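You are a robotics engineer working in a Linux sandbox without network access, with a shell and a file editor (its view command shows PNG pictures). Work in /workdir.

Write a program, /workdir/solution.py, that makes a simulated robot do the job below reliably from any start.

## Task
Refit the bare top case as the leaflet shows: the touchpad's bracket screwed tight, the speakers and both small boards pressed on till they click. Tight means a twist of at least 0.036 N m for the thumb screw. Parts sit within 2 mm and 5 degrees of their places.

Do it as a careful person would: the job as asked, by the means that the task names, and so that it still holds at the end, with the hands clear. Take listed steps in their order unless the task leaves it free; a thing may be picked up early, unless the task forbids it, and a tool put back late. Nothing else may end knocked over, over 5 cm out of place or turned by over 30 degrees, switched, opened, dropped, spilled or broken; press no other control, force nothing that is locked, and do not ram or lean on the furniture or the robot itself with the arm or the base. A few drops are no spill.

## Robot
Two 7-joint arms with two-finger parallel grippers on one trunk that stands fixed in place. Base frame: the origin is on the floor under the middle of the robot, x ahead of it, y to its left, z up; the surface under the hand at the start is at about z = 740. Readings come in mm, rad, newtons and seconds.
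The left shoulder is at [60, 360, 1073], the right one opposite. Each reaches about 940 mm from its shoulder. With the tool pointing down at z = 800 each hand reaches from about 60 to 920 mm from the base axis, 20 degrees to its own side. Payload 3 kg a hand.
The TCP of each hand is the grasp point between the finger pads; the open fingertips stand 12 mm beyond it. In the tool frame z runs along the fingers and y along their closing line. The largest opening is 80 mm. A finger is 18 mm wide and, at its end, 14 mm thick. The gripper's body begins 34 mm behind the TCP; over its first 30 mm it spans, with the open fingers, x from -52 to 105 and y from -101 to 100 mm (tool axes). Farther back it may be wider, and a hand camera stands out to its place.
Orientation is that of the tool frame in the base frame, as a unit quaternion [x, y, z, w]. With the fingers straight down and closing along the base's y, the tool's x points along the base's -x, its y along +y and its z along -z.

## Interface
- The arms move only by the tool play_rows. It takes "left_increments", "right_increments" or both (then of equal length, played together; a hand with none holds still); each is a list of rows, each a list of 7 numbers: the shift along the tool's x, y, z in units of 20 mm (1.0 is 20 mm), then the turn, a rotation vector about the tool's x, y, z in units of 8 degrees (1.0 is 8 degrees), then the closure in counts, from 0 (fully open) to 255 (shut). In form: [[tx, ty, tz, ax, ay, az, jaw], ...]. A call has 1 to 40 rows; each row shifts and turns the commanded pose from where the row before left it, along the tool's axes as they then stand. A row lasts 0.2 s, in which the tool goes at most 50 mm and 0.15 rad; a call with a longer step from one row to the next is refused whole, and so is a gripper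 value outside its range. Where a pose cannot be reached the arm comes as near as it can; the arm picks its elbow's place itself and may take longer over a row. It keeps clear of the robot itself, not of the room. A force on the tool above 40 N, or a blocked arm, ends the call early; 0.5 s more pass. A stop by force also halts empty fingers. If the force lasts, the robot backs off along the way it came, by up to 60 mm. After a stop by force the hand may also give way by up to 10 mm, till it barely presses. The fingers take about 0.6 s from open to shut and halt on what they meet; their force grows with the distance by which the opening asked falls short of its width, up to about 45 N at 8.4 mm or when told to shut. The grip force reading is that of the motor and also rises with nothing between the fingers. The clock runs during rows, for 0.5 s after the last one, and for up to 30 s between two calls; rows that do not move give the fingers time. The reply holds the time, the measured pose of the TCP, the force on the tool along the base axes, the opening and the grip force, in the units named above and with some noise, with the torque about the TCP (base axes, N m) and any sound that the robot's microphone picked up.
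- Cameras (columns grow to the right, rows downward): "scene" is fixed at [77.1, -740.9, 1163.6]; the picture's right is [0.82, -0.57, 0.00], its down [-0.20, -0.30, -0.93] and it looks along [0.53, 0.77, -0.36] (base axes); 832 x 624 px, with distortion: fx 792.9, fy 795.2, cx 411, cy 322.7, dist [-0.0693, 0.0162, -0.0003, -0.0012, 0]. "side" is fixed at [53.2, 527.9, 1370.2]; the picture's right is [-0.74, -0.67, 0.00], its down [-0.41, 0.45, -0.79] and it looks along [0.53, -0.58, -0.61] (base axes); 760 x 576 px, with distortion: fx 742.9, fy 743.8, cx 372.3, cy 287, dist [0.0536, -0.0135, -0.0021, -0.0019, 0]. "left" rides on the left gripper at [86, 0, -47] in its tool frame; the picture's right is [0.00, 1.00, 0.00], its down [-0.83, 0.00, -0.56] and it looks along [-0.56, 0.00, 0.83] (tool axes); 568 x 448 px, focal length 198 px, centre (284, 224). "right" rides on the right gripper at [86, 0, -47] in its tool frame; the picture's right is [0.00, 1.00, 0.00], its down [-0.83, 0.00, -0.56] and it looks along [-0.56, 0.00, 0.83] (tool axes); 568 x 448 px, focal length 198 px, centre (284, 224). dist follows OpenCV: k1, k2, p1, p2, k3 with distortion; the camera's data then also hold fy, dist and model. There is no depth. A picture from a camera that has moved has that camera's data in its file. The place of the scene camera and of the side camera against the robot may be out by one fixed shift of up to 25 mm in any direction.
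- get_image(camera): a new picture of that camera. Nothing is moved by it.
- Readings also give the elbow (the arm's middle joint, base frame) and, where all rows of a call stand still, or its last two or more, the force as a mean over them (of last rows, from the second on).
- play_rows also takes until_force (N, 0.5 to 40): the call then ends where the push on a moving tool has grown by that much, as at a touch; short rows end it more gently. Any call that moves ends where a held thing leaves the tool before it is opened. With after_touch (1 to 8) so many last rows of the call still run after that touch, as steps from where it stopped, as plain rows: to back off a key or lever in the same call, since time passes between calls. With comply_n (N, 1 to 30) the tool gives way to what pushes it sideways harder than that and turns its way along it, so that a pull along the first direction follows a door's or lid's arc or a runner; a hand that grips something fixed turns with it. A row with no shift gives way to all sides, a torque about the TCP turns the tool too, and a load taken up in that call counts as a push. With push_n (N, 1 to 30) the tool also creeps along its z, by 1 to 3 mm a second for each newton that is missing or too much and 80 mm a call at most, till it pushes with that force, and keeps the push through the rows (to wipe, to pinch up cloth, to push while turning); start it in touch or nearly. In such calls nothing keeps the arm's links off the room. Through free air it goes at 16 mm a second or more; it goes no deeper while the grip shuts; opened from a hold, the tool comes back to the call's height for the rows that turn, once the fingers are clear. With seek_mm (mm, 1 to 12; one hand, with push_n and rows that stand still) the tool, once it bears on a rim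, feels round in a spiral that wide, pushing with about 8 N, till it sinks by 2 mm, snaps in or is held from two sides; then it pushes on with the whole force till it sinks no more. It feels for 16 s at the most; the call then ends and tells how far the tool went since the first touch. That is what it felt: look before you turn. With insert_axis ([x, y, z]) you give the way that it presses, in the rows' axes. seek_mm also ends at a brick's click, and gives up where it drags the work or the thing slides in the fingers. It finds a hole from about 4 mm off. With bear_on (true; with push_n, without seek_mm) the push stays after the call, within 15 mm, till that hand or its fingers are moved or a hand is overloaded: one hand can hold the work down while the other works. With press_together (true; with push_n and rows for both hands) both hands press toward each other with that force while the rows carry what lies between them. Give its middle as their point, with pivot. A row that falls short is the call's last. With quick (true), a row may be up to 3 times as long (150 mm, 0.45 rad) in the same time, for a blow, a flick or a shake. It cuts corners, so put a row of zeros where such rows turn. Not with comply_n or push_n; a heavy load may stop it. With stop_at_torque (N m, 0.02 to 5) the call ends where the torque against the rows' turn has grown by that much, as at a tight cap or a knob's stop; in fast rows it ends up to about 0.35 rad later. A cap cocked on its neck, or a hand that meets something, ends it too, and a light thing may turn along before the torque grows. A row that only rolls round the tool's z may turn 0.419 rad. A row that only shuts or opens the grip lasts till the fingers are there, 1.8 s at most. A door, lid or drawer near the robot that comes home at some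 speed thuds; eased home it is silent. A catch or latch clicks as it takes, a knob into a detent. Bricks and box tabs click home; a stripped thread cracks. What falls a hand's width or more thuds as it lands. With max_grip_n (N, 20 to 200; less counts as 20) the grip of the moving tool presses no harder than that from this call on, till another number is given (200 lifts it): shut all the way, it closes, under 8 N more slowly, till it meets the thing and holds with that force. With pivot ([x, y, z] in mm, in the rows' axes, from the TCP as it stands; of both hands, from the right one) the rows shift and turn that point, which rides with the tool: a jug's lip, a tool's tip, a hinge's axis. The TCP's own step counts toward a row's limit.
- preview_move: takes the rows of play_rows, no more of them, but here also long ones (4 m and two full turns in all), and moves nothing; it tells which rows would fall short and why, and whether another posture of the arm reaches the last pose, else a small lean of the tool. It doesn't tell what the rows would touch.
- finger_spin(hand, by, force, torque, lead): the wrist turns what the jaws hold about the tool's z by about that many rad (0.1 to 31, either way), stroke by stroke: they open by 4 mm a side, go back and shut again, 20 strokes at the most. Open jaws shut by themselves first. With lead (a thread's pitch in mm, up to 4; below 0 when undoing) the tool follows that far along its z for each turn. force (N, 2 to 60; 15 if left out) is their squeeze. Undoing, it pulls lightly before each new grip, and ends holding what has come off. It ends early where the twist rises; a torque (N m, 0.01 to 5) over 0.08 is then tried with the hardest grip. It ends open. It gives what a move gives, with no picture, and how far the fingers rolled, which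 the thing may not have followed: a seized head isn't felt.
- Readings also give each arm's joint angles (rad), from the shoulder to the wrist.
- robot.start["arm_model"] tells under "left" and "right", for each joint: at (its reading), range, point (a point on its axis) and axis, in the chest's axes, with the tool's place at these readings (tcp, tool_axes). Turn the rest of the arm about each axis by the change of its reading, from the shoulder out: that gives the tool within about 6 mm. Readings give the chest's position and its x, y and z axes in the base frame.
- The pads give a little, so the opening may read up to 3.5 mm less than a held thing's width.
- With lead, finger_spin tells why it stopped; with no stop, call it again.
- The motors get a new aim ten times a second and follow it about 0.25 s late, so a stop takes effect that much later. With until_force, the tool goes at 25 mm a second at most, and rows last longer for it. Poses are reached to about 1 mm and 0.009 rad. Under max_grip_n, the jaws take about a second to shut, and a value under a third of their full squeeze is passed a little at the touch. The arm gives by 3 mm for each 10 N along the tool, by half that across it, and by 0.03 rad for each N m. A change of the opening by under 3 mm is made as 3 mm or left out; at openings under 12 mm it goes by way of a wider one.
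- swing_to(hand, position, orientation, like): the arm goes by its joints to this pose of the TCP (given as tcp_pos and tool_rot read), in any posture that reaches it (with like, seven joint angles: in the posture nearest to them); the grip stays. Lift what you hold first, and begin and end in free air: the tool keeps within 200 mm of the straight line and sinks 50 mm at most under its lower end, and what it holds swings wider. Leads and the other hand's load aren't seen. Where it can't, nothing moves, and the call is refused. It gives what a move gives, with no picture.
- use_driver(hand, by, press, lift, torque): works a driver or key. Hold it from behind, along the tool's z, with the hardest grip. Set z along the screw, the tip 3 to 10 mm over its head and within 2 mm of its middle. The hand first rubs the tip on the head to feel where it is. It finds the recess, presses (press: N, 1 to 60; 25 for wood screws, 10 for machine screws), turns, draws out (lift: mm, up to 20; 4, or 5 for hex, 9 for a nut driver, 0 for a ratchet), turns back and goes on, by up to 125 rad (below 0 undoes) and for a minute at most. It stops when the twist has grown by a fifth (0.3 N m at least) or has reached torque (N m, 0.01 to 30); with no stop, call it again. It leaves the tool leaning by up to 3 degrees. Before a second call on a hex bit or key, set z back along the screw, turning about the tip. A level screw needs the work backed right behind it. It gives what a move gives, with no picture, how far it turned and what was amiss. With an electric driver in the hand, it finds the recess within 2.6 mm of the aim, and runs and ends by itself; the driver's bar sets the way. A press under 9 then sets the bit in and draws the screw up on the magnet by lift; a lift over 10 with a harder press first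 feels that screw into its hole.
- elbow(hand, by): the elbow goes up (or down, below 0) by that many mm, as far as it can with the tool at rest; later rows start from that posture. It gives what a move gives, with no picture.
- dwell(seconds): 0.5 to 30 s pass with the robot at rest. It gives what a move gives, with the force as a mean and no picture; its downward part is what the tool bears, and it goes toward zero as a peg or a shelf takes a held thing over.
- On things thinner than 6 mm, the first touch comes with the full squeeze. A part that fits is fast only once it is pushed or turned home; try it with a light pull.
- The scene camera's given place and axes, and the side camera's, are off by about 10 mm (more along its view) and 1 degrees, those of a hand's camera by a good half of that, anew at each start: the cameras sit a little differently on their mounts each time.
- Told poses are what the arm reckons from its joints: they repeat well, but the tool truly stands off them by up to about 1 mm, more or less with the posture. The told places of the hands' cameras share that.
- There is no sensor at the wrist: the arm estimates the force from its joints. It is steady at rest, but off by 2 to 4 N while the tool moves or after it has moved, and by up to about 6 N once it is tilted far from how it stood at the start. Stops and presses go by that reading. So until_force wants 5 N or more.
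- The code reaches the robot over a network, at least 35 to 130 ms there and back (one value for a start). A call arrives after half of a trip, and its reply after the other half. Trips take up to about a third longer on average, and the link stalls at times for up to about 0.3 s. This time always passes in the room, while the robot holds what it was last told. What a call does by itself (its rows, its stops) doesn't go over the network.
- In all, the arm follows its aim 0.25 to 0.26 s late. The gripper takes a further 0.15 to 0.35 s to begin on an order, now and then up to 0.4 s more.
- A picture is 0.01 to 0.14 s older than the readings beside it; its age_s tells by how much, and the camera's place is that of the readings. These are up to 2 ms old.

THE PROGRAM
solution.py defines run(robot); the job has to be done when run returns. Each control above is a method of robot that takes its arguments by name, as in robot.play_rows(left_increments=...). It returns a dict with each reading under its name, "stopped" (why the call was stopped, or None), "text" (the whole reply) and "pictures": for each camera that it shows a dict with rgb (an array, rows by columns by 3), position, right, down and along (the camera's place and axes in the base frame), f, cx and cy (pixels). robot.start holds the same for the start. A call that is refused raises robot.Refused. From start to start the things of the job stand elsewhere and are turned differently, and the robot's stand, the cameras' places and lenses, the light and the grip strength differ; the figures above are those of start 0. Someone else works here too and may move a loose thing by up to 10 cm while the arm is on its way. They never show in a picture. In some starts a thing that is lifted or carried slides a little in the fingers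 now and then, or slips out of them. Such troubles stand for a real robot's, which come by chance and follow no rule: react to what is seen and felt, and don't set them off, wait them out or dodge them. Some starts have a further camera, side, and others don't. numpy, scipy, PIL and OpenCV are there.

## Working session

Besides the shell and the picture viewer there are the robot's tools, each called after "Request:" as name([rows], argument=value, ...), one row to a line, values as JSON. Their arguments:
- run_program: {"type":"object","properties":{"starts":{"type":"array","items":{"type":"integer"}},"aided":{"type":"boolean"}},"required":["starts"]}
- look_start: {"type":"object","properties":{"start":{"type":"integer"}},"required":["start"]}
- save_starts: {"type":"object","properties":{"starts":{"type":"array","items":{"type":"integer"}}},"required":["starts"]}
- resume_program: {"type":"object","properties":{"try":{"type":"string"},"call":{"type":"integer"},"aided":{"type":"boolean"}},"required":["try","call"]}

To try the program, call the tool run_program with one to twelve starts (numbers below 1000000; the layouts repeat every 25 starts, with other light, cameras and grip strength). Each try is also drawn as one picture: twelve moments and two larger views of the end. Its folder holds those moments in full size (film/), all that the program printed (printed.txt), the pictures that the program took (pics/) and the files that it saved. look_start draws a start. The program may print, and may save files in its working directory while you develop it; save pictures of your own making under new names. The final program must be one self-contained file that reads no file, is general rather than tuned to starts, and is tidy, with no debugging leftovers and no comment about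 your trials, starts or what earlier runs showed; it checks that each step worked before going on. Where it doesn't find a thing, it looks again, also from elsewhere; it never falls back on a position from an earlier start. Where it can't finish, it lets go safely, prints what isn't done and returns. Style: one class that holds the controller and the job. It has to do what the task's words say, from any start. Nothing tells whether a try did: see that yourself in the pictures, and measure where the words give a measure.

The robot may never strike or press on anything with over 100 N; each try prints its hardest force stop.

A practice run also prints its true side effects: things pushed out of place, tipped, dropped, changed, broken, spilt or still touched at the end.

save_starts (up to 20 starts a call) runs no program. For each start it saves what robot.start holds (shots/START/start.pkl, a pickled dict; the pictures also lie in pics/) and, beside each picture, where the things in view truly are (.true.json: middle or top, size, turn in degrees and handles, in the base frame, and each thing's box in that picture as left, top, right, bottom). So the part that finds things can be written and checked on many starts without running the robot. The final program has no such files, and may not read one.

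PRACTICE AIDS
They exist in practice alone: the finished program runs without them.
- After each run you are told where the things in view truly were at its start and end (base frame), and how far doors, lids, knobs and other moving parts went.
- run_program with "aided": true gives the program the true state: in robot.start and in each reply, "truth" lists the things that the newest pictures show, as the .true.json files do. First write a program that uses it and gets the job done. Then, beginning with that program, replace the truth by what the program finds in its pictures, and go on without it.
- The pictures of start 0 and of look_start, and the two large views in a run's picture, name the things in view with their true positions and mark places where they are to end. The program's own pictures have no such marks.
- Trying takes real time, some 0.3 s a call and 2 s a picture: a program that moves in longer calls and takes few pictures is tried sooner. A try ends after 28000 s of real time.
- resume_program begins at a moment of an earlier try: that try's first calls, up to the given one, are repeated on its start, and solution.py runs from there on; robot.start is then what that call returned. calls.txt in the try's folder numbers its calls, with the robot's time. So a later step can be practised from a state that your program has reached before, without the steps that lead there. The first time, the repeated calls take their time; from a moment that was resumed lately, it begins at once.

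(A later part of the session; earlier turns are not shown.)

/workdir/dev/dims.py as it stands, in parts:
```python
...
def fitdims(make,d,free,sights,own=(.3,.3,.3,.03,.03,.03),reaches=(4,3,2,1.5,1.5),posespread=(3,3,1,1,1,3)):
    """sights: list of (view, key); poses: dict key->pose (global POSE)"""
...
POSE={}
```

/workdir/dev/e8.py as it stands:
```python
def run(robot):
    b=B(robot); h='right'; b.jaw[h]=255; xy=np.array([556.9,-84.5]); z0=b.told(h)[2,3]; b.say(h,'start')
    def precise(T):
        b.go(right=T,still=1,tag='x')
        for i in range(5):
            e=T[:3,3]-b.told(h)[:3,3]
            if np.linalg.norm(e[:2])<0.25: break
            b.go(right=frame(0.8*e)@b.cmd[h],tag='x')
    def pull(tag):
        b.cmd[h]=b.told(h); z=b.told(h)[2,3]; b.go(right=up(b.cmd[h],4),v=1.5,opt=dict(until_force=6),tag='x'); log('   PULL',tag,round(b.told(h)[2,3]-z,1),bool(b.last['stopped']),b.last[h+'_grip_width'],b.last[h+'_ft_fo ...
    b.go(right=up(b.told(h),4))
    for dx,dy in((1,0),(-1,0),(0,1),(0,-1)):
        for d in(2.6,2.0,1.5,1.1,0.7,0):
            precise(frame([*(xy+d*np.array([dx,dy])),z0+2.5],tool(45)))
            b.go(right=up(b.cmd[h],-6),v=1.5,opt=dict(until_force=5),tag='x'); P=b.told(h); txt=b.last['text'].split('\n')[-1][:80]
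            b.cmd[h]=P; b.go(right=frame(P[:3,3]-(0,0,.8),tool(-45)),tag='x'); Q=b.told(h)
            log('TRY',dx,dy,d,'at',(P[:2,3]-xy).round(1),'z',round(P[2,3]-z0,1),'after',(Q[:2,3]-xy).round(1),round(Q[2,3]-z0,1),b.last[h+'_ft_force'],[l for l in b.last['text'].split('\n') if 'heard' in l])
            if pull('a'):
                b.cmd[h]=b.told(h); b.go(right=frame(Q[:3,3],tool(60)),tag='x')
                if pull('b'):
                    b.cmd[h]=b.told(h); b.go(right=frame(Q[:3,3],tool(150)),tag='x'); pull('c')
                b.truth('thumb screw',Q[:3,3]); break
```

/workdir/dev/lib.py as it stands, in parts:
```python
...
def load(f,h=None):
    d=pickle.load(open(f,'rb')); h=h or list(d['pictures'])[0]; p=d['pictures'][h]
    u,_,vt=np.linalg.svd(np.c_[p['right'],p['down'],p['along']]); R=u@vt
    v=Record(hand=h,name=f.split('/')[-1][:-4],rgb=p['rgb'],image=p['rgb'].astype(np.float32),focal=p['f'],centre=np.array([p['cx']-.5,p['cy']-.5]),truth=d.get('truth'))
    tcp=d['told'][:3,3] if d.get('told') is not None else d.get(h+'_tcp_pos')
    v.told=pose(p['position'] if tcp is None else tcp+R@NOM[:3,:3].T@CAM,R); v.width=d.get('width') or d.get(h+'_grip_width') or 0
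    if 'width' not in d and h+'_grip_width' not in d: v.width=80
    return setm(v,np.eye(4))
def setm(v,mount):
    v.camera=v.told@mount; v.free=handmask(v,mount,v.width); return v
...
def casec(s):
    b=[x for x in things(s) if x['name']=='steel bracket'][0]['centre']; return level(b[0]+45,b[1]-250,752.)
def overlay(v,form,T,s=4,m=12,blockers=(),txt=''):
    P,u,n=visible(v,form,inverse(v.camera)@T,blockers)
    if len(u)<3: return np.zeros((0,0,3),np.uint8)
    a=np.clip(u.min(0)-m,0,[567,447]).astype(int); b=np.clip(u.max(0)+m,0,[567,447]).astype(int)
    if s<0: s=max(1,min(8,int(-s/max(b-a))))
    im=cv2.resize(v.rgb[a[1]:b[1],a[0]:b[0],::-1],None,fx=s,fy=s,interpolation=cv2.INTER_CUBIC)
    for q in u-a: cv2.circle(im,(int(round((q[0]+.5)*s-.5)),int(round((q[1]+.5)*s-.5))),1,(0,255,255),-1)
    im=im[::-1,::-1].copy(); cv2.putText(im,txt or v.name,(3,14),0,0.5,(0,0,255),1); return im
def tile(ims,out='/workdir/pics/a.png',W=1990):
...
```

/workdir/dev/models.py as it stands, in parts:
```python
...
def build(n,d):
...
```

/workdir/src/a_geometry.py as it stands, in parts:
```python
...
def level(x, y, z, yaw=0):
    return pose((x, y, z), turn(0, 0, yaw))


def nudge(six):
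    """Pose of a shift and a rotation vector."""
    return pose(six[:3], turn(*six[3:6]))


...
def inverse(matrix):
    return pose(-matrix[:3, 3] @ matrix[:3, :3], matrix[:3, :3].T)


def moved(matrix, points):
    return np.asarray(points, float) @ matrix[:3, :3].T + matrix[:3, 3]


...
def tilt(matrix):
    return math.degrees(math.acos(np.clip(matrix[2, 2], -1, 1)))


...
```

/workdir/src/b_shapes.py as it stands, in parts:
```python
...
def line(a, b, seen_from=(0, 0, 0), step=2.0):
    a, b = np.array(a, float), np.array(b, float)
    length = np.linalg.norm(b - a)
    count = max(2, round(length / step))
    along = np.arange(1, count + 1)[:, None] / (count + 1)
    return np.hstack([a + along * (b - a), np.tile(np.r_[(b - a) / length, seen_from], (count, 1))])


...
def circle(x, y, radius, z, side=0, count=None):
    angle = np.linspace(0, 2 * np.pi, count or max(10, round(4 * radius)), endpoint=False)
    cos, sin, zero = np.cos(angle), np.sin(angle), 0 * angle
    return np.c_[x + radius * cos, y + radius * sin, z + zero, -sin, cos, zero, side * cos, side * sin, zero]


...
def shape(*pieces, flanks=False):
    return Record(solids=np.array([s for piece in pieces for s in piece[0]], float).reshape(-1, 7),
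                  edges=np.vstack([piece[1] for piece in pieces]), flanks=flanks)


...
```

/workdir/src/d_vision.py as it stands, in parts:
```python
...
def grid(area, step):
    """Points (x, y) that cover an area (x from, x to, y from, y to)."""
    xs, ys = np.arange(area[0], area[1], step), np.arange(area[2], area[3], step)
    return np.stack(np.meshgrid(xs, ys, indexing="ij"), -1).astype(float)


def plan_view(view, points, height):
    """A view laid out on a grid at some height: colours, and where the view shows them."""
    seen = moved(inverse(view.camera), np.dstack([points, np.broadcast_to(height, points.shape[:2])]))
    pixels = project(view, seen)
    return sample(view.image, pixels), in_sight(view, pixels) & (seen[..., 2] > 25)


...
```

```bash
cd /workdir/runs; grep -E "TRY|PULL|TRUTH|start" 013*/log.txt | cut -c1-170
```

```text
start      r 65.2 [556.5 -84.8 775.8] yaw -0.5 e [0. 0. 0.] [0. 0. 0.] F [2.0, -2.7, 0.5] T [0.41, 0.2, -0.02] w 8.4 30.3 right joints allow a turn about the tool's z of:
TRY 1 0 2.6 at [1.3 0.7] z -0.1 after [ 1.6 -1.3] 0.1 [-2.5, -3.8, 6.4] []
   PULL a 1.0 False 8.4 [0.9, -2.6, -2.2] None
TRY 1 0 2.0 at [1.5 0.6] z -2.6 after [2.1 0. ] -4.4 [-1.0, -1.2, -0.1] []
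   PULL a 4.0 False 0.0 [-0.6, 0.3, -0.6] None
TRY 1 0 1.5 at [1.5 0. ] z -3.0 after [ 1.2 -0.1] -4.1 [-0.5, -1.7, 0.3] []
   PULL a 3.9 False 0.0 [-1.2, -1.4, -0.8] None
TRY 1 0 1.1 at [ 1.7 -0.3] z -2.4 after [1.5 0.3] -4.2 [0.7, -1.7, -1.3] []
   PULL a 3.7 False 0.0 [1.4, -1.5, -2.0] None
TRY 1 0 0.7 at [ 1.  -0.4] z -2.7 after [0.8 0.4] -3.6 [1.0, -1.0, -2.4] []
   PULL a 3.3 False 0.0 [0.6, -1.8, -3.1] None
TRY 1 0 0 at [0.5 0.5] z -3.3 after [0.6 0.3] -4.2 [0.9, -1.4, -0.1] []
   PULL a 3.8 False 0.0 [0.8, -1.2, -0.9] None
TRY -1 0 2.6 at [-2.  -0.7] z -2.6 after [-2.3 -0.2] -4.1 [1.0, -0.1, -1.5] []
   PULL a 3.7 False 0.0 [0.9, -0.4, -1.8] None
TRY -1 0 2.0 at [-2.   0.2] z -3.5 after [-1.8  0.4] -4.6 [2.3, -1.2, -1.0] []
   PULL a 3.8 False 0.0 [1.8, -0.6, -2.1] None
TRY -1 0 1.5 at [-2.  -0.6] z -3.6 after [-1.7  0.3] -4.3 [0.3, 1.1, -2.0] []
   PULL a 3.5 False 0.0 [0.2, 0.9, -3.2] None
TRY -1 0 1.1 at [-1.4  0. ] z -2.8 after [-1.3  0.2] -4.3 [0.5, -0.8, -0.9] []
   PULL a 4.1 False 0.0 [0.5, -0.5, -1.3] None
TRY -1 0 0.7 at [-0.9  0.6] z -3.0 after [-0.7 -0.2] -4.0 [0.3, 1.1, -1.0] []
   PULL a 3.2 False 0.0 [-0.3, 1.4, -1.2] None
TRY -1 0 0 at [0.3 1.3] z -3.2 after [0.7 0.4] -4.0 [1.8, 0.6, -3.0] []
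   PULL a 3.3 False 0.0 [0.9, 0.8, -2.6] None
TRY 0 1 2.6 at [0.7 2.1] z -2.9 after [0.  2.1] -4.7 [0.9, 0.5, -0.5] []
   PULL a 4.8 False 0.0 [0.2, 1.3, -2.4] None
TRY 0 1 2.0 at [0.4 2.1] z -3.7 after [0.6 2.1] -4.5 [1.7, 0.5, -1.3] []
   PULL a 4.0 False 0.0 [2.0, 0.1, -2.6] None
TRY 0 1 1.5 at [0.  0.6] z -3.7 after [0.  0.9] -4.3 [1.4, -1.5, -1.1] []
   PULL a 3.1 False 0.0 [1.9, -1.7, -1.9] None
TRY 0 1 1.1 at [0.1 1.3] z -3.3 after [0.  0.7] -4.9 [0.7, 0.7, -2.9] []
   PULL a 3.8 False 0.0 [0.5, 0.6, -2.3] None
TRY 0 1 0.7 at [0.2 0.4] z -2.3 after [0.8 0.1] -4.0 [1.1, -1.0, -0.8] []
   PULL a 3.7 False 0.0 [1.7, -0.2, -2.4] None
TRY 0 1 0 at [0.6 0.5] z -3.2 after [ 0.3 -0.3] -3.8 [1.0, -2.4, -0.9] []
   PULL a 3.1 False 0.0 [0.6, -3.2, -2.1] None
TRY 0 -1 2.6 at [ 0.3 -2.8] z -3.9 after [ 0.  -3.1] -4.8 [0.6, -1.6, -0.8] []
   PULL a 3.8 False 0.0 [0.1, 0.2, -1.7] None
TRY 0 -1 2.0 at [-0.5 -1.2] z -3.0 after [-0.1 -1.6] -4.7 [0.8, -1.9, -1.2] []
   PULL a 3.9 False 0.0 [1.1, -1.7, -2.4] None
TRY 0 -1 1.5 at [-0.3 -1.2] z -3.1 after [ 0.  -1.5] -4.8 [-0.1, 0.7, -0.3] []
   PULL a 4.0 False 0.0 [-0.6, -1.1, -0.8] None
TRY 0 -1 1.1 at [-0.6 -1.2] z -2.5 after [-0.1 -1. ] -3.7 [2.1, -1.5, -0.5] []
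   PULL a 3.7 False 0.0 [2.6, -1.3, -1.3] None
TRY 0 -1 0.7 at [-0.5 -0.7] z -3.3 after [-0.4 -0.9] -4.0 [1.1, 0.4, -0.4] []
   PULL a 3.2 False 0.0 [1.5, -0.5, -1.6] None
TRY 0 -1 0 at [0.1 0.2] z -3.6 after [0.1 0.1] -4.4 [-0.2, -2.0, -1.4] []
   PULL a 3.0 False 0.0 [1.1, -2.5, -1.3] None
```

```bash
cd /workdir/runs; head -24 013*/log.txt | sed 's/right joints allow[^]]*\]//' | cut -c1-260
```

```text
start      r 65.2 [556.5 -84.8 775.8] yaw -0.5 e [0. 0. 0.] [0. 0. 0.] F [2.0, -2.7, 0.5] T [0.41, 0.2, -0.02] w 8.4 30.3  | stopped in row 4 (right hand): the force on the tool changed by as much as was asked; the commanded pose now lies on the row's line, as
go         r 66.2 [557.1 -84.5 778.5] yaw -0.5 e [ 0.6  0.3 -1.3] [-0.1  0.1 -0. ] F [0.9, -1.8, -2.4] T [0.33, 0.15, -0.06] w 8.4 29.9 
x          r 68.6 [558.3 -83.1 777.2] yaw 45.5 e [-1.2  1.4 -1.1] [0.  0.3 0.5] F [-3.9, -2.6, -1.7] T [0.42, 0.04, -0.01] w 8.4 30.5 
x          r 69.6 [558.6 -83.3 778.5] yaw 45.5 e [-1.9  2.3 -0.7] [0.1 0.4 0.5] F [-5.6, 0.2, -2.3] T [0.49, 0.08, 0.0] w 8.4 30.2 
x          r 70.6 [558.5 -83.7 777.6] yaw 45.7 e [-0.8  0.6 -0.7] [0.  0.  0.2] F [-8.1, 1.6, -2.1] T [0.39, 0.13, 0.03] w 8.4 30.0 
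x          r 71.6 [558.5 -83.6 778.5] yaw 45.6 e [-1.6  1.3 -0.4] [-0.   0.1  0.1] F [-7.5, 1.8, -2.8] T [0.35, 0.28, 0.08] w 8.4 30.0 
x          r 72.6 [558.6 -83.8 778.3] yaw 45.6 e [-2.3  1.8 -0.4] [0.  0.3 0.1] F [-10.8, 2.4, -2.3] T [0.35, 0.27, 0.06] w 8.1 30.3 
x          r 73.6 [558.6 -84.1 778.2] yaw 45.6 e [-3.   2.1 -0.5] [0.  0.3 0.1] F [-11.6, 4.4, -2.3] T [0.34, 0.29, 0.06] w 8.1 29.9 
x          r 75.2 [558.2 -83.8 775.7] yaw 45.8 e [-0.4  0.3  3.5] [-0.1 -0.1  0.2] F [-0.9, -2.9, -0.7] T [0.37, 0.05, 0.04] w 8.4 30.5  | stopped in row 5 (right hand): the force on the tool changed by as much as was asked; the commanded pose now lies on the 
x          r 78.3 [558.5 -85.8 775.9] yaw -44.9 e [ 0.3 -2.   1. ] [0.1 0.2 0.1] F [-2.5, -3.8, 6.4] T [0.0, 0.24, -0.03] w 8.4 30.5 
TRY 1 0 2.6 at [1.3 0.7] z -0.1 after [ 1.6 -1.3] 0.1 [-2.5, -3.8, 6.4] []
x          r 79.8 [558.4 -85.  776.9] yaw -44.7 e [-0.1  0.8 -3. ] [-0.1 -0.1  0.3] F [0.9, -2.6, -2.2] T [0.03, 0.13, -0.01] w 8.4 30.0 
   PULL a 1.0 False 8.4 [0.9, -2.6, -2.2] None
x          r 83.4 [558.9 -83.6 779.2] yaw 44.7 e [0.  0.9 0.9] [ 0.1 -0.3 -0.3] F [0.5, -0.9, -0.8] T [0.2, 0.12, 0.0] w 0.0 21.1  | stopped in row 14 (right hand): the held thing left the tool; the commanded pose is now the measured one
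x          r 84.4 [559.4 -84.7 778. ] yaw 44.7 e [ 0.5 -0.4 -0.5] [0. 0. 0.] F [0.4, -0.7, -0.7] T [0.14, 0.11, 0.0] w 0.0 20.9 
x          r 86.1 [558.5 -84.7 779.1] yaw 44.7 e [ 0.  -0.5  0.4] [0. 0. 0.] F [0.4, -0.9, -1.2] T [0.23, 0.07, -0.02] w 0.0 20.5 
x          r 87.9 [559.5 -84.1 777.7] yaw 44.7 e [ 0.7 -0.1 -0.4] [0. 0. 0.] F [-0.3, -0.9, -1.0] T [0.15, -0.06, -0.02] w 0.0 21.1 
x          r 88.9 [558.8 -84.3 777.9] yaw 44.7 e [ 0.5  0.  -0.7] [0. 0. 0.] F [0.4, -0.7, -1.1] T [0.1, 0.1, 0.02] w 0.0 21.1 
x          r 90.7 [558.4 -83.9 773.2] yaw 44.7 e [0.1 0.4 0.6] [0. 0. 0.] F [0.6, -0.3, -0.1] T [0.08, 0.05, -0.07] w 0.0 21.2 
x          r 93.9 [559.  -84.5 771.4] yaw -45.2 e [ 0.6 -0.6 -1. ] [ 0.2 -0.2 -0.2] F [-1.0, -1.2, -0.1] T [0.22, -0.13, -0.13] w 0.0 21.1 
TRY 1 0 2.0 at [1.5 0.6] z -2.6 after [2.1 0. ] -4.4 [-1.0, -1.2, -0.1] []
x          r 95.3 [558.9 -84.5 775.4] yaw -45.0 e [-0.1  0.   0. ] [-0.1  0.1  0.1] F [-0.6, 0.3, -0.6] T [0.14, 0.0, -0.02] w 0.0 20.4 
   PULL a 4.0 False 0.0 [-0.6, 0.3, -0.6] None
x          r 98.7 [558.3 -84.1 778. ] yaw 45.0 e [-0.1  0.4 -0.3] [-0.2  0.5  0. ] F [1.7, -1.1, -0.3] T [0.14, 0.17, -0.01] w 0.0 20.3 
```

```bash
cd /workdir/runs; cat 0*/log.txt | grep -oE "\| [^|]*" | grep -v "joints allow" | sed -E 's/-?[0-9]+(\.[0-9]+)?/N/g; s/left|right/H/g' | sort | uniq -c | sort -rn | cut -c1-420; python3 - <<'E'
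import json,glob,numpy as np
o=''
for s in range(25):
    L={}
    for f in sorted(glob.glob(f'/workdir/shots/{s}/pics/*.true.json')):
        for x in json.load(open(f))['things']: L[x['name'],tuple(x['centre'])]=x
    L=list(L.values())
    b=[x for x in L if x['name']=='steel bracket'][0]['centre']; C=np.array([b[0]+45,b[1]-250,0])
    for x in L:
        c=np.array(x['centre'])-C
        if x['name']=='top case leaflet': o+=f"{s}:({c[0]:.0f},{c[1]:.0f},{x['yaw']+90:.0f}) "
    if s in(0,): print([(x['name'],(np.array(x['centre'])-C).tolist(),x.get('size'),x.get('foot_top_z')) for x in L if abs(x['centre'][1]-C[1])>400 and abs(x['centre'][1]-C[1])<640])
print(o)
E
```

```text
     17 | stopped in row N (H hand): the force on the tool changed by as much as was asked; the commanded pose now lies on the row's line, as far along as the tool got
     14 | strokes: N
      9 | strokes: N 
      6 | stopped: the jaws are shut, and hold nothing
      4 | heard: snap
      3 | stopped: the twist at the wrist rose to the torque asked for
      2 | stopped in row N (H hand): the held thing H the tool; the commanded pose is now the measured one
      1 | stopped in row N (H hand): the torque grew by the amount asked; the commanded pose is now the measured one
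[('data lead', [2.0, -570.0, 743.0], None, None), ('data plug', [136.0, -541.0, 745.0], [17.0, 11.0, 47.0], [740.0, 751.0]), ('data plug', [136.0, -599.0, 745.0], [17.0, 11.0, 47.0], [740.0, 751.0])]
8:(276,-79,-2) 10:(295,108,8) 12:(290,-108,8) 13:(289,-17,-4) 17:(313,21,8) 18:(305,85,-10) 21:(274,126,-3) 
```

```bash
cd /workdir/dev; cat > t8.py <<'E'
from dims import *
cal=pickle.load(open('cal.pkl','rb')); ims=[]; sights=[]
F=build('touchpad',DIMS['touchpad'])
for s in (1,4,8,10,11,15,18,21):
    vs=[load(f'/workdir/runs/007_start{s}/O1_{j}.pkl') for j in(0,1)]
    for v in vs: setm(v,nudge(cal[s,v.hand][:6]))
    t=[t for t in vs[1].truth if t['name']=='touchpad'][0]
    G=level(*t['centre'][:2],t['centre'][2]-7.5,t['yaw']+90)
    T,sup=max((fit(F,G@nudge([0,0,0,a,b,0]),vs,(3,3,3,8,8,3),(8,5,3,2,1.5)) for a in(-8,0,8) for b in(-8,0,8)),key=lambda r:r[1])
    print(s,t['tilt'],round(tilt(T),1),(moved(T,(0,0,7.5))-t['centre']).round(1),round(sup,2)); POSE[s]=T; sights+=[(v,s) for v in vs]
d,cams,P=fitdims(lambda d:build('touchpad',d),DIMS['touchpad'],[k for k in DIMS['touchpad'] if k!='bz'],sights,reaches=(3,2,1.5,1.5),posespread=(3,3,3,3,3,3))
for (v,k),T in list(zip(sights,cams))[:12]: ims.append(overlay(v,build('touchpad',d),v.camera@T,-520,6))
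tile(ims)
E
python3 t8.py
```

```text
1 0 0.4 [-0.2 -0.1 -1.3] 0.87
4 7 6.4 [ 0.3 -1.7 -1.1] 0.83
8 5 5.3 [ 0.3 -0.2 -1.2] 0.88
10 4 4.1 [-0.6 -0.2 -1.3] 0.88
11 6 5.7 [ 0.6 -0.3 -1.3] 0.82
15 0 0.1 [0.4 0.6 0.4] 0.85
18 0 0.3 [-0.1 -0.3 -0.3] 0.83
21 2 2.3 [-0.5  0.2 -0.3] 0.85
{'fa': 26.05, 'fb': 46.01, 'fz': 5.18, 'pa': 18.07, 'pb': 36.09, 'pz': 6.29, 'ba': 6.89, 'bb': 6.91, 'by': 17.99, 'bz': 15.0} med 0.16 3471
```

View /workdir/pics/a.png

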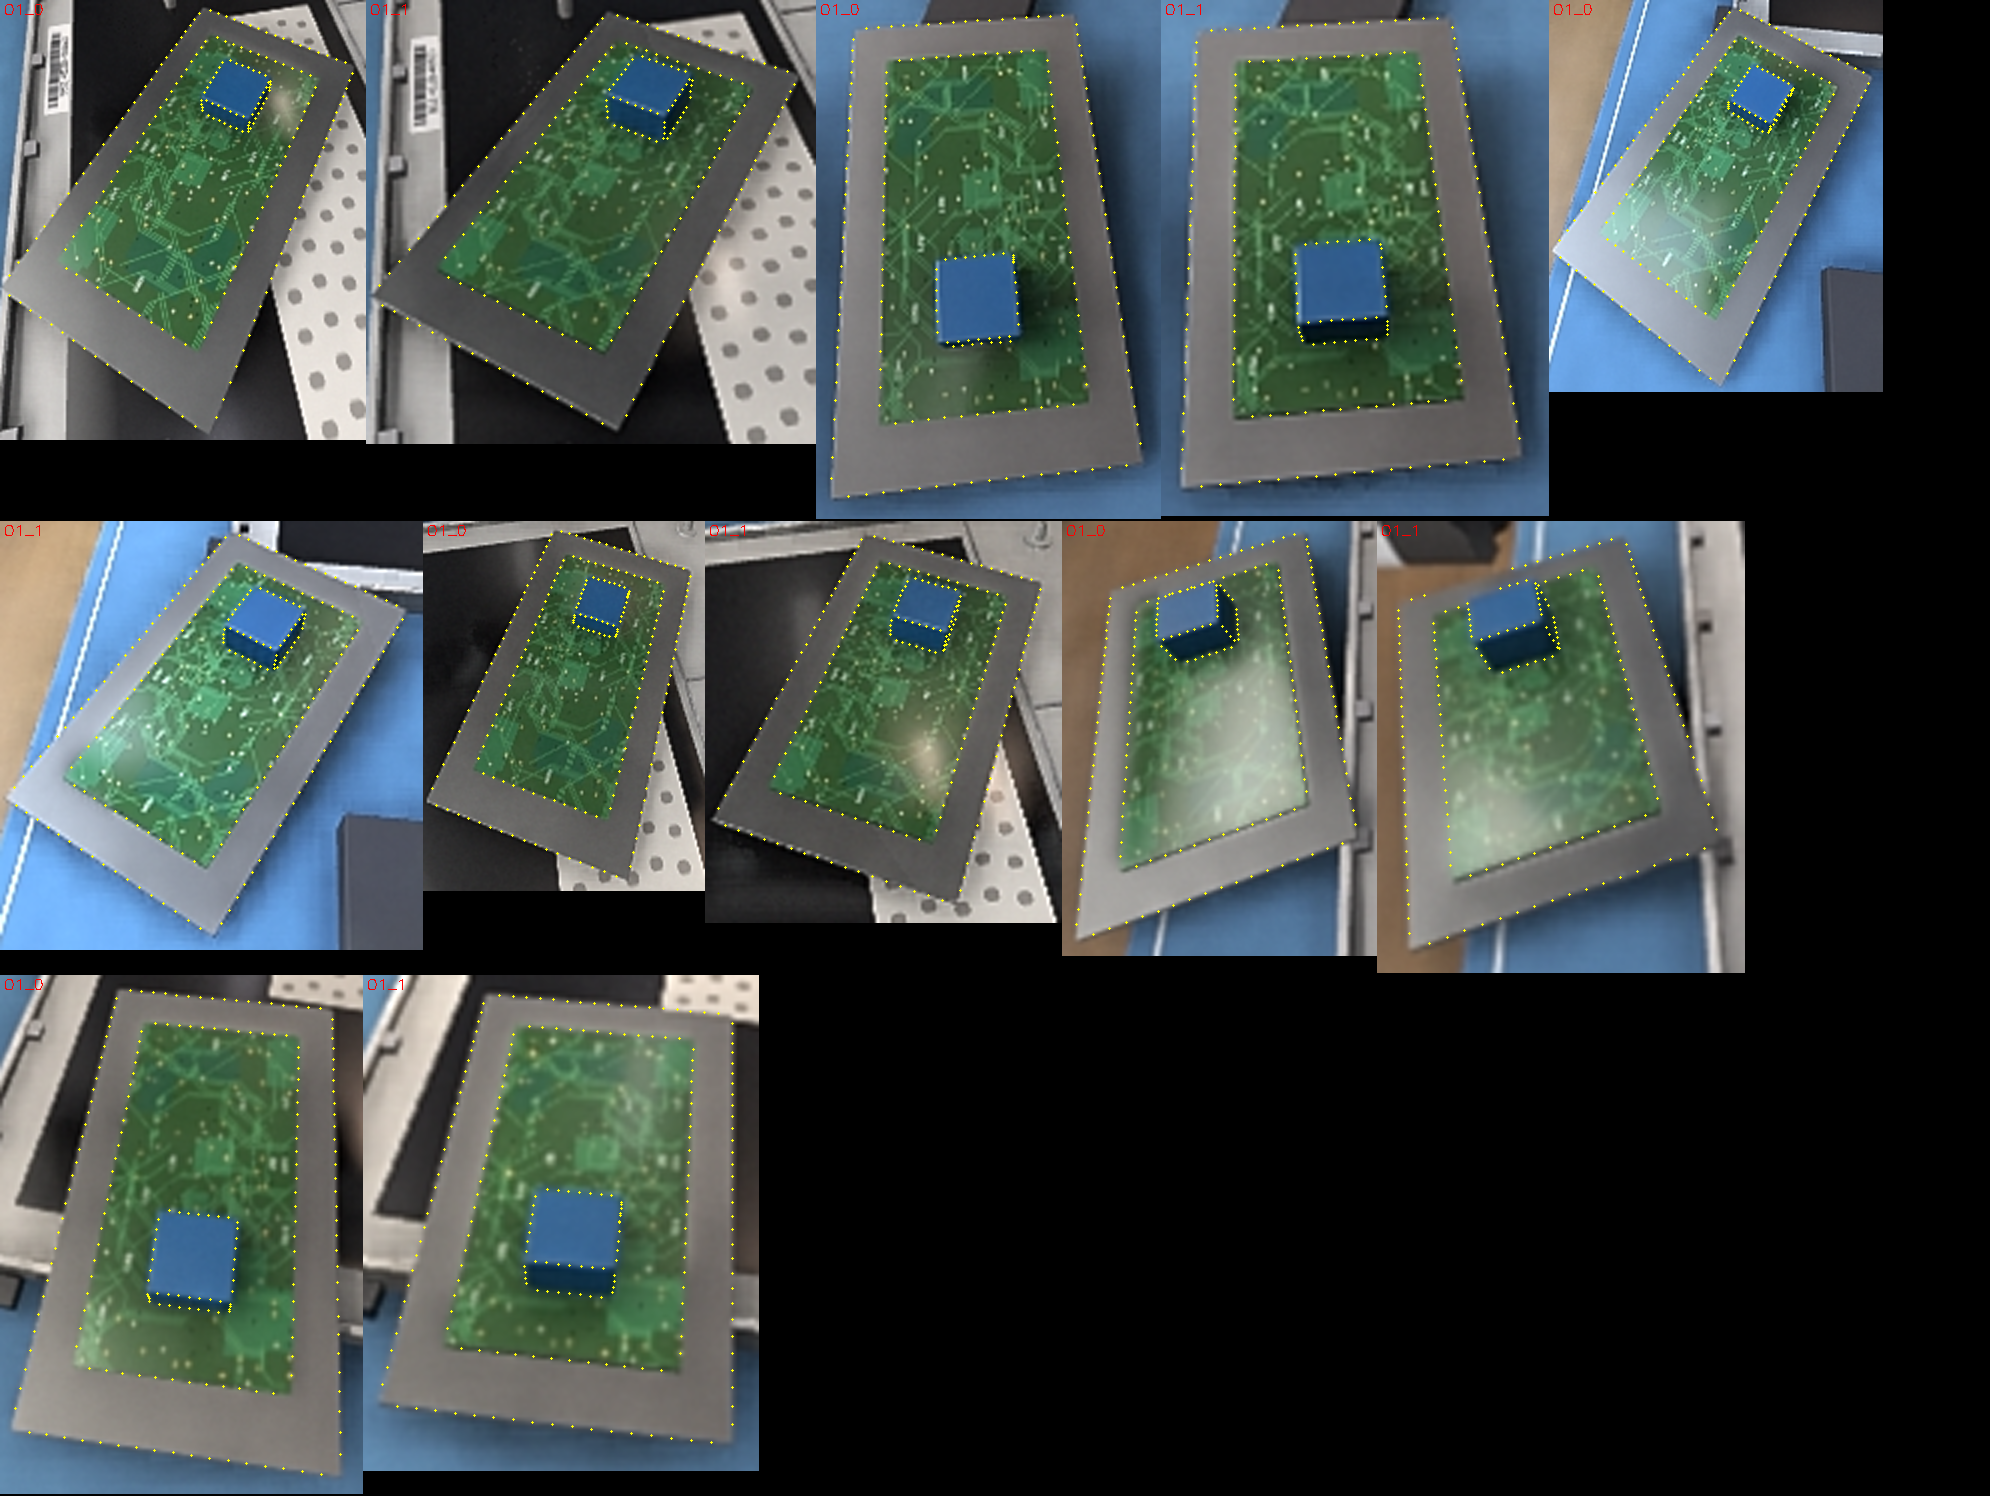

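```bash
cd /workdir/dev; cat > t9.py <<'E'
from dims import *
cal=pickle.load(open('cal.pkl','rb')); ims=[]
pins=[(-50,54.5),(-50,-54.5),(-31,122),(-31,88),(-31,-84),(-31,-126),(-68,131.8),(-68,78.2),(-68,-78.2),(-68,-131.8),(46,78),(46,-78)]
PIN=shape(([(0,0,1.3,1.3,3,7,1)],np.zeros((0,9))),flanks=True)
res={p:[] for p in pins}
for s in (1,4,8,10,11,15,18,21):
    vs=[]
    for h in('left','right'):
        for n in('K1','K2','K3','K4'):
            v=load(f'/workdir/runs/007_start{s}/{n}_{h}.pkl'); setm(v,nudge(cal[s,h][:6]))
            C,sup=fit(CASE,casec(s)@nudge(cal[s,h][6:]),[v],(.3,.3,.3,.05,.05,.1),(2,1.5,1.5)); v.camera=inverse(C)@v.camera; vs.append(v)
    for p in pins:
        w=[v for v in vs if np.linalg.norm(v.camera[:2,3]-p)>50 and np.linalg.norm(v.camera[:3,3]-(*p,0))<190]
        T,sup=fit(PIN,level(*p,0),w,(1,1,.01,.01,.01,.01),(1.2,1,1)); res[p].append([*T[:2,3],sup])
    if s in(15,):
        for v in (vs[3],vs[7]):
            g=grid((-100,60,-150,150),.2); im,_=plan_view(v,g,0); im=im[::-1,::-1,::-1].clip(0,255).astype(np.uint8).copy()
            for p in pins: cv2.circle(im,(int((150-p[1])*5),int((60-p[0])*5)),2,(0,0,255),-1)
            ims.append(im[:, :750] if v.hand=='left' else im[:,750:])
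for p in pins: print(p,np.median(res[p],0),np.std(res[p],0))
tile(ims,W=1500)
E
python3 t9.py
```

```text
(-50, 54.5) [-50.24  54.44   0.85] [0.08 0.07 0.03]
(-50, -54.5) [-50.31 -54.44   0.87] [0.07 0.08 0.02]
(-31, 122) [-31. 122.   0.] [0.14 0.09 0.22]
(-31, 88) [-31.32  87.91   0.65] [0.13 0.28 0.04]
(-31, -84) [-31.22 -84.24   0.68] [0.16 0.3  0.03]
(-31, -126) [ -31. -126.    0.] [0.15 0.12 0.22]
(-68, 131.8) [-68.   131.73   0.32] [0.19 0.11 0.2 ]
(-68, 78.2) [-68.05  78.46   0.53] [0.21 0.19 0.1 ]
(-68, -78.2) [-67.86 -78.39   0.46] [0.39 0.2  0.1 ]
(-68, -131.8) [ -68.   -131.7     0.42] [0.1  0.25 0.25]
(46, 78) [45.87 77.87  0.6 ] [0.09 0.16 0.2 ]
(46, -78) [ 46.01 -78.03   0.57] [0.12 0.17 0.21]
```

View /workdir/pics/a.png

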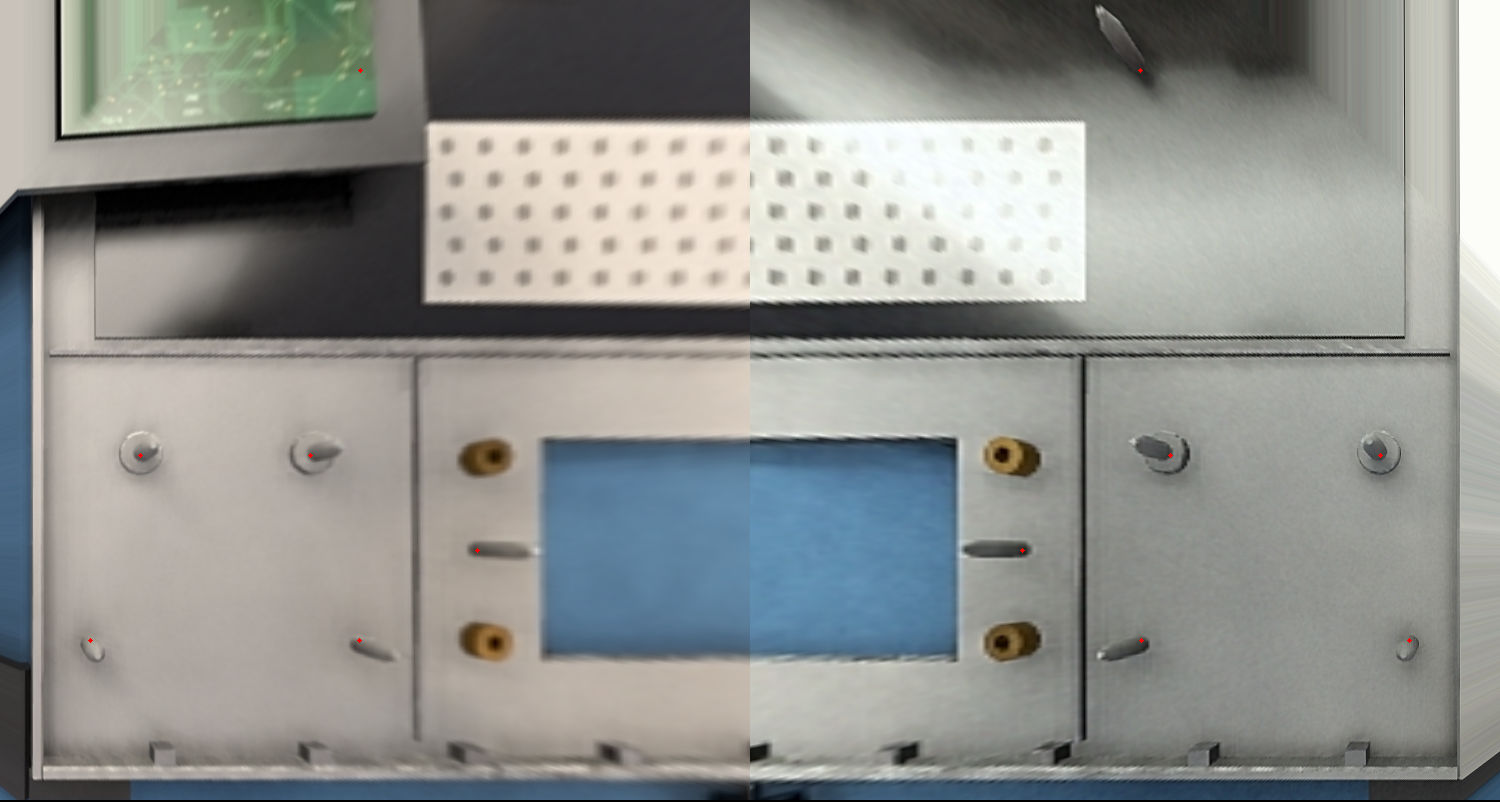

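```bash
cd /workdir/dev; cat > t10.py <<'E'
from dims import *
cal=pickle.load(open('cal.pkl','rb')); ims=[]; s=11; C=casec(s)
for n,area in (('S_left',(-220,160,100,420)),('S_right',(-220,160,-420,-100))):
    v=load(f'/workdir/runs/007_start{s}/{n}.pkl'); setm(v,nudge(cal[s,v.hand][:6])); v.camera=inverse(C)@v.camera
    im,_=plan_view(v,grid(area,.4),4); im=im[::-1,::-1,::-1].clip(0,255).astype(np.uint8).copy()
    for x in range(-200,160,20): cv2.line(im,(0,int((area[1]-x)*2.5)),(800,int((area[1]-x)*2.5)),(0,255,255) if x%100==0 else (90,160,160),1); cv2.putText(im,str(x),(0,int((area[1]-x)*2.5)),0,.4,(0,0,255))
    for y in range(area[2],area[3],20): cv2.line(im,(int((area[3]-y)*2.5),0),(int((area[3]-y)*2.5),950),(0,255,255) if y%100==0 else (90,160,160),1); cv2.putText(im,str(y),(int((area[3]-y)*2.5),945),0,.4,(0,0,255))
    ims.append(im)
ims.append(cv2.imread('/workdir/runs/008_start13/spk3.png')[::-1,::-1][80:,:380])
tile(ims)
E
python3 t10.py
```

```text
(no output)
```

View /workdir/pics/a.png

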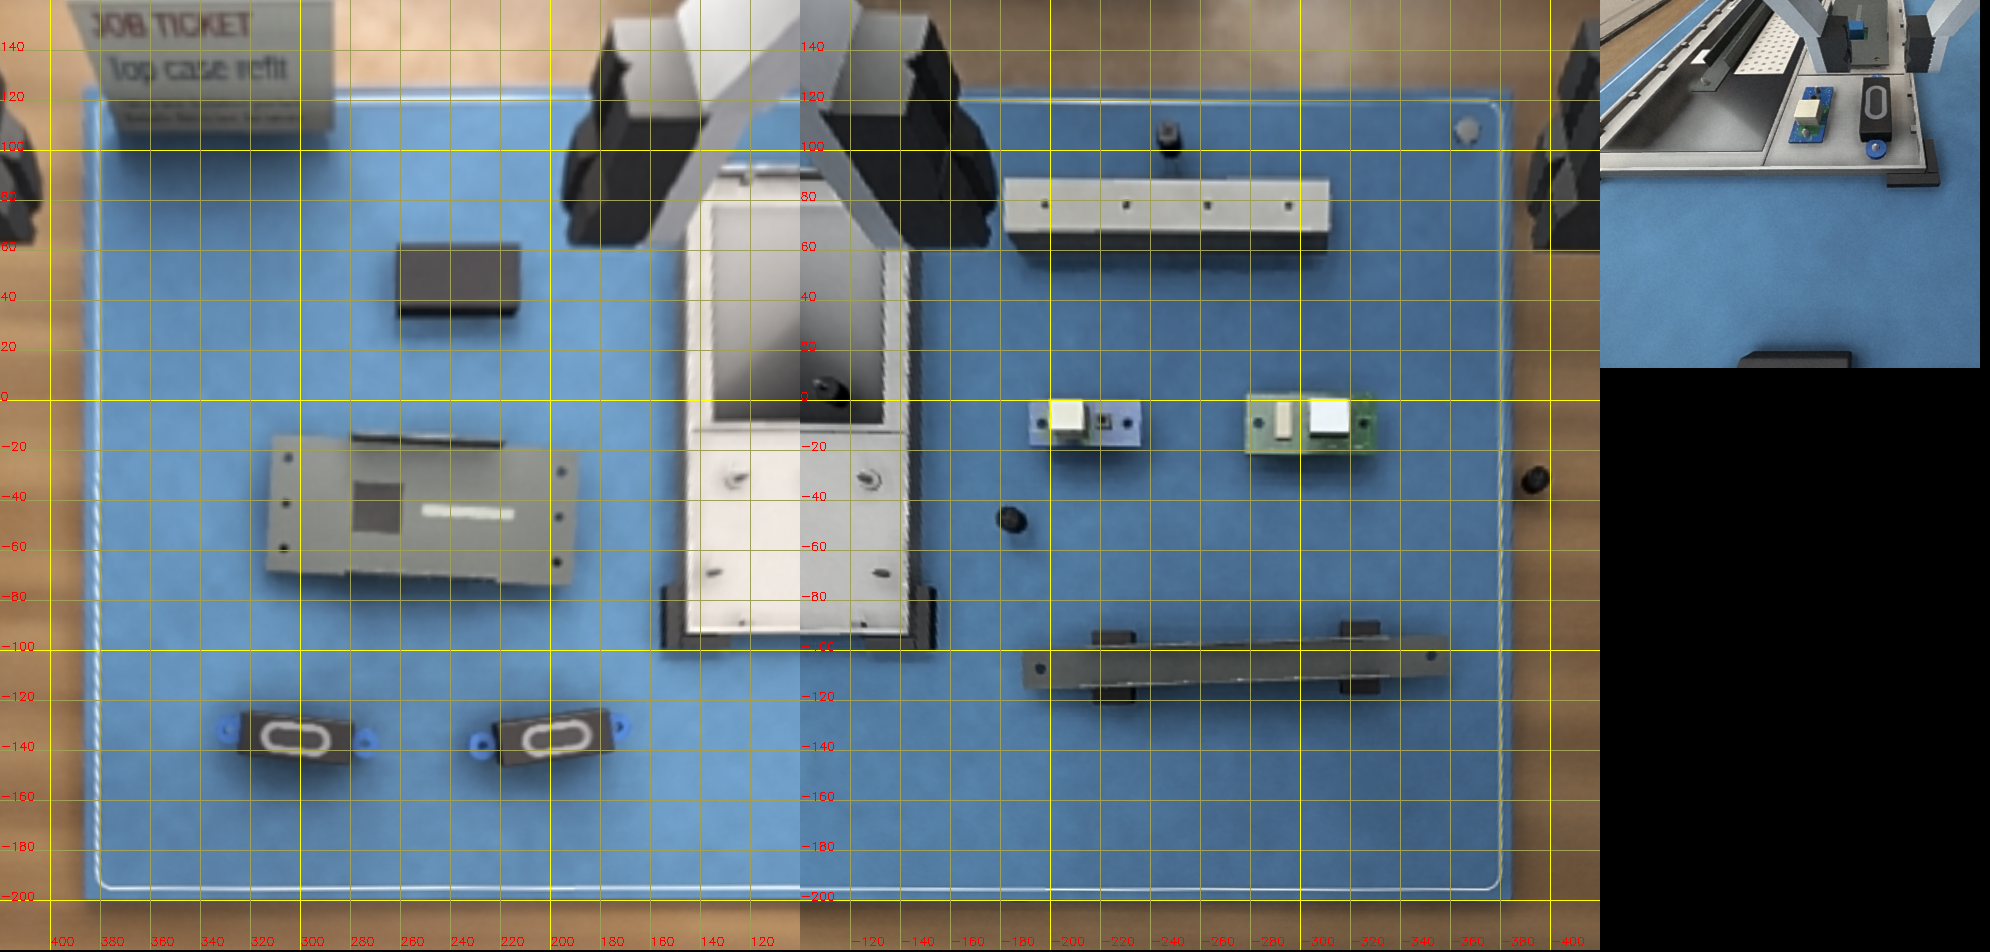

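```bash
cd /workdir/runs; sed 's/right joints allow[^]]*\]//; s/ e \[[^]]*\] \[[^]]*\]//; s/thumb screw//' 011*/log.txt | tail -38 | cut -c1-210; cat ../dev/t2.py
```

```text
   TRUTH [('', [558.0, -84.0, 759.0], -2.0, 0, [753.0, 764.0])]
stroke     r 119.8 [557.3 -84.6 773.5] yaw -45.4 F [0.5, -1.0, -2.7] T [-0.01, 0.2, 0.04] w 8.4 30.4 
stroke     r 123.4 [557.2 -84.6 773.5] yaw -45.4 F [0.7, -0.8, -1.2] T [0.24, 0.12, -0.1] w 8.4 30.1 
stroke     r 127.0 [556.9 -84.1 773.4] yaw -45.5 F [-0.6, -0.9, 0.3] T [0.11, 0.2, -0.05] w 8.4 30.2 
stroke     r 130.8 [557.2 -84.4 773.6] yaw -45.4 F [0.9, 0.1, -1.2] T [0.21, 0.21, -0.1] w 8.4 29.6 
stroke     r 134.4 [557.4 -84.6 773.7] yaw -45.4 F [3.1, -2.3, -0.8] T [0.02, 0.32, -0.05] w 8.4 29.6 
stroke     r 137.9 [557.2 -84.5 773.5] yaw -45.5 F [-0.2, -0.9, -0.1] T [0.18, 0.18, -0.07] w 8.4 29.7 
   TRUTH [('', [558.0, -84.0, 758.0], 178.0, 0, [752.0, 763.0])]
still      r 139.6 [556.8 -83.6 773.5] yaw -45.3 F [0.6, -0.87, -1.29] T [0.2, 0.16, -0.07] w 14.5 0.1 
go         r 142.8 [557.4 -85.  770.9] yaw 43.2 F [1.0, -1.2, -0.2] T [0.22, 0.1, -0.05] w 14.5 0.0 
spin0.05   r 157.3 [556.9 -85.  771. ] yaw -28.5 F [1.51, -1.36, -2.14] T [0.22, 0.28, -0.06] w 15.7 0.0 fingers rolled: 1.065 | strokes: 3 | stopped: the twist at the wrist rose to the torque asked for
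   TRUTH [('', [557.0, -85.0, 758.0], 106.0, 0, [752.0, 763.0])]
still      r 158.3 [556.9 -85.  771. ] yaw -28.5 F [1.61, -1.43, -2.11] T [0.24, 0.25, -0.05] w 15.7 0.1 
go         r 161.1 [557.4 -85.3 770.9] yaw 43.1 F [0.1, -2.4, -1.4] T [0.36, 0.09, -0.08] w 15.7 0.1 
spin0.05   r 173.2 [557.3 -84.8 771. ] yaw 32.5 F [0.78, -1.3, -2.14] T [0.25, 0.18, -0.03] w 15.7 0.0 fingers rolled: 0.035 | strokes: 2 | stopped: the twist at the wrist rose to the torque asked for
   TRUTH [('', [557.0, -85.0, 758.0], 107.0, 0, [752.0, 763.0])]
still      r 174.1 [557.3 -84.8 771. ] yaw 32.5 F [0.82, -1.27, -2.12] T [0.23, 0.17, -0.02] w 15.7 0.0 
go         r 175.2 [557.2 -84.3 771.2] yaw 42.9 F [0.3, -3.2, -1.7] T [0.45, 0.09, -0.04] w 15.7 0.0 
spin0.07   r 187.4 [556.6 -85.  771.5] yaw 26.7 F [0.25, 0.02, -1.68] T [0.13, 0.12, 0.03] w 15.7 0.0 fingers rolled: 0.035 | strokes: 2 | stopped: the twist at the wrist rose to the torque asked for
   TRUTH [('', [557.0, -85.0, 758.0], 103.0, 0, [752.0, 763.0])]
still      r 188.3 [556.6 -85.  771.4] yaw 26.7 F [0.27, 0.04, -1.67] T [0.12, 0.1, 0.04] w 15.7 0.2 
go         r 189.7 [556.5 -84.2 770.8] yaw 43.3 F [0.8, 0.1, -0.5] T [-0.03, 0.08, -0.09] w 15.7 0.0 
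spin0.1    r 198.7 [556.8 -85.4 771.7] yaw -42.7 F [0.14, -0.89, -1.3] T [0.25, 0.05, 0.04] w 15.4 0.0 fingers rolled: 1.501 | strokes: 2
   TRUTH [('', [557.0, -85.0, 758.0], 98.0, 0, [752.0, 763.0])]
still      r 199.6 [556.8 -85.4 771.7] yaw -42.7 F [-0.03, -0.95, -1.23] T [0.25, 0.05, 0.05] w 15.4 0.1 
go         r 202.8 [556.7 -84.4 770.2] yaw 43.1 F [1.0, -1.1, -1.9] T [0.16, 0.17, -0.07] w 15.4 0.0 
spin0.15   r 211.2 [557.  -85.9 770.5] yaw -42.6 F [2.55, 0.97, -0.61] T [-0.02, 0.31, 0.02] w 15.7 0.2 fingers rolled: 1.501 | strokes: 2
   TRUTH [('', [557.0, -85.0, 758.0], 97.0, 0, [752.0, 763.0])]
still      r 212.1 [557.  -85.9 770.5] yaw -42.6 F [2.25, 0.74, -0.55] T [-0.03, 0.29, 0.01] w 15.7 0.0 
go         r 215.3 [556.6 -84.4 769.6] yaw 42.8 F [0.1, 0.2, -2.2] T [0.13, -0.03, -0.09] w 15.7 0.1 
spin0.25   r 223.2 [557.2 -84.3 770.1] yaw -43.1 F [0.37, 0.11, 0.23] T [0.15, 0.16, -0.03] w 15.7 0.2 fingers rolled: 1.501 | strokes: 2
   TRUTH [('', [557.0, -84.0, 758.0], 96.0, 0, [752.0, 763.0])]
still      r 224.1 [557.2 -84.3 770.1] yaw -43.1 F [0.35, 0.1, 0.14] T [0.16, 0.16, -0.02] w 15.7 0.1 
go         r 225.1 [557.2 -84.3 770.1] yaw -43.1 F [0.4, 0.2, 0.2] T [0.15, 0.15, -0.02] w 15.7 0.0 
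stroke     r 228.1 [557.1 -84.9 770.6] yaw -43.3 F [1.2, -4.3, 0.6] T [0.22, 0.12, -0.15] w 8.1 30.1 
   TRUTH [('', [557.0, -84.0, 758.0], 86.0, 0, [752.0, 763.0])]
stroke     r 231.8 [556.8 -84.9 771.1] yaw -43.3 F [0.1, -1.8, 0.4] T [0.21, 0.14, -0.07] w 8.4 29.8 
   TRUTH [('', [557.0, -84.0, 758.0], 84.0, 0, [752.0, 763.0])]
from lib import *
out={}
for s in (1,4,8,10,11,15,18,21):
    for h in('right','left'):
        vs=[load(f'/workdir/runs/007_start{s}/{n}_{h}.pkl') for n in('K0','S','K1','K2','K3','K4')]
        t=time.time(); x,sup,ss=calibrate(vs,casec(s)); out[s,h]=x
        print(s,h,x,round(sup,2),ss,round(time.time()-t,1))
        x2,_,_=calibrate([vs[i] for i in(0,1,2,4)],casec(s)); print('       ',x2-x)
vs=[load(f'/workdir/runs/005_start25/C{i}.pkl') for i in range(16)]
for h in('right','left'):
    x,sup,ss=calibrate([v for v in vs if v.hand==h],casec(25)); out[25,h]=x; print(25,h,x,sup,ss)
pickle.dump(out,open('cal.pkl','wb'))
```

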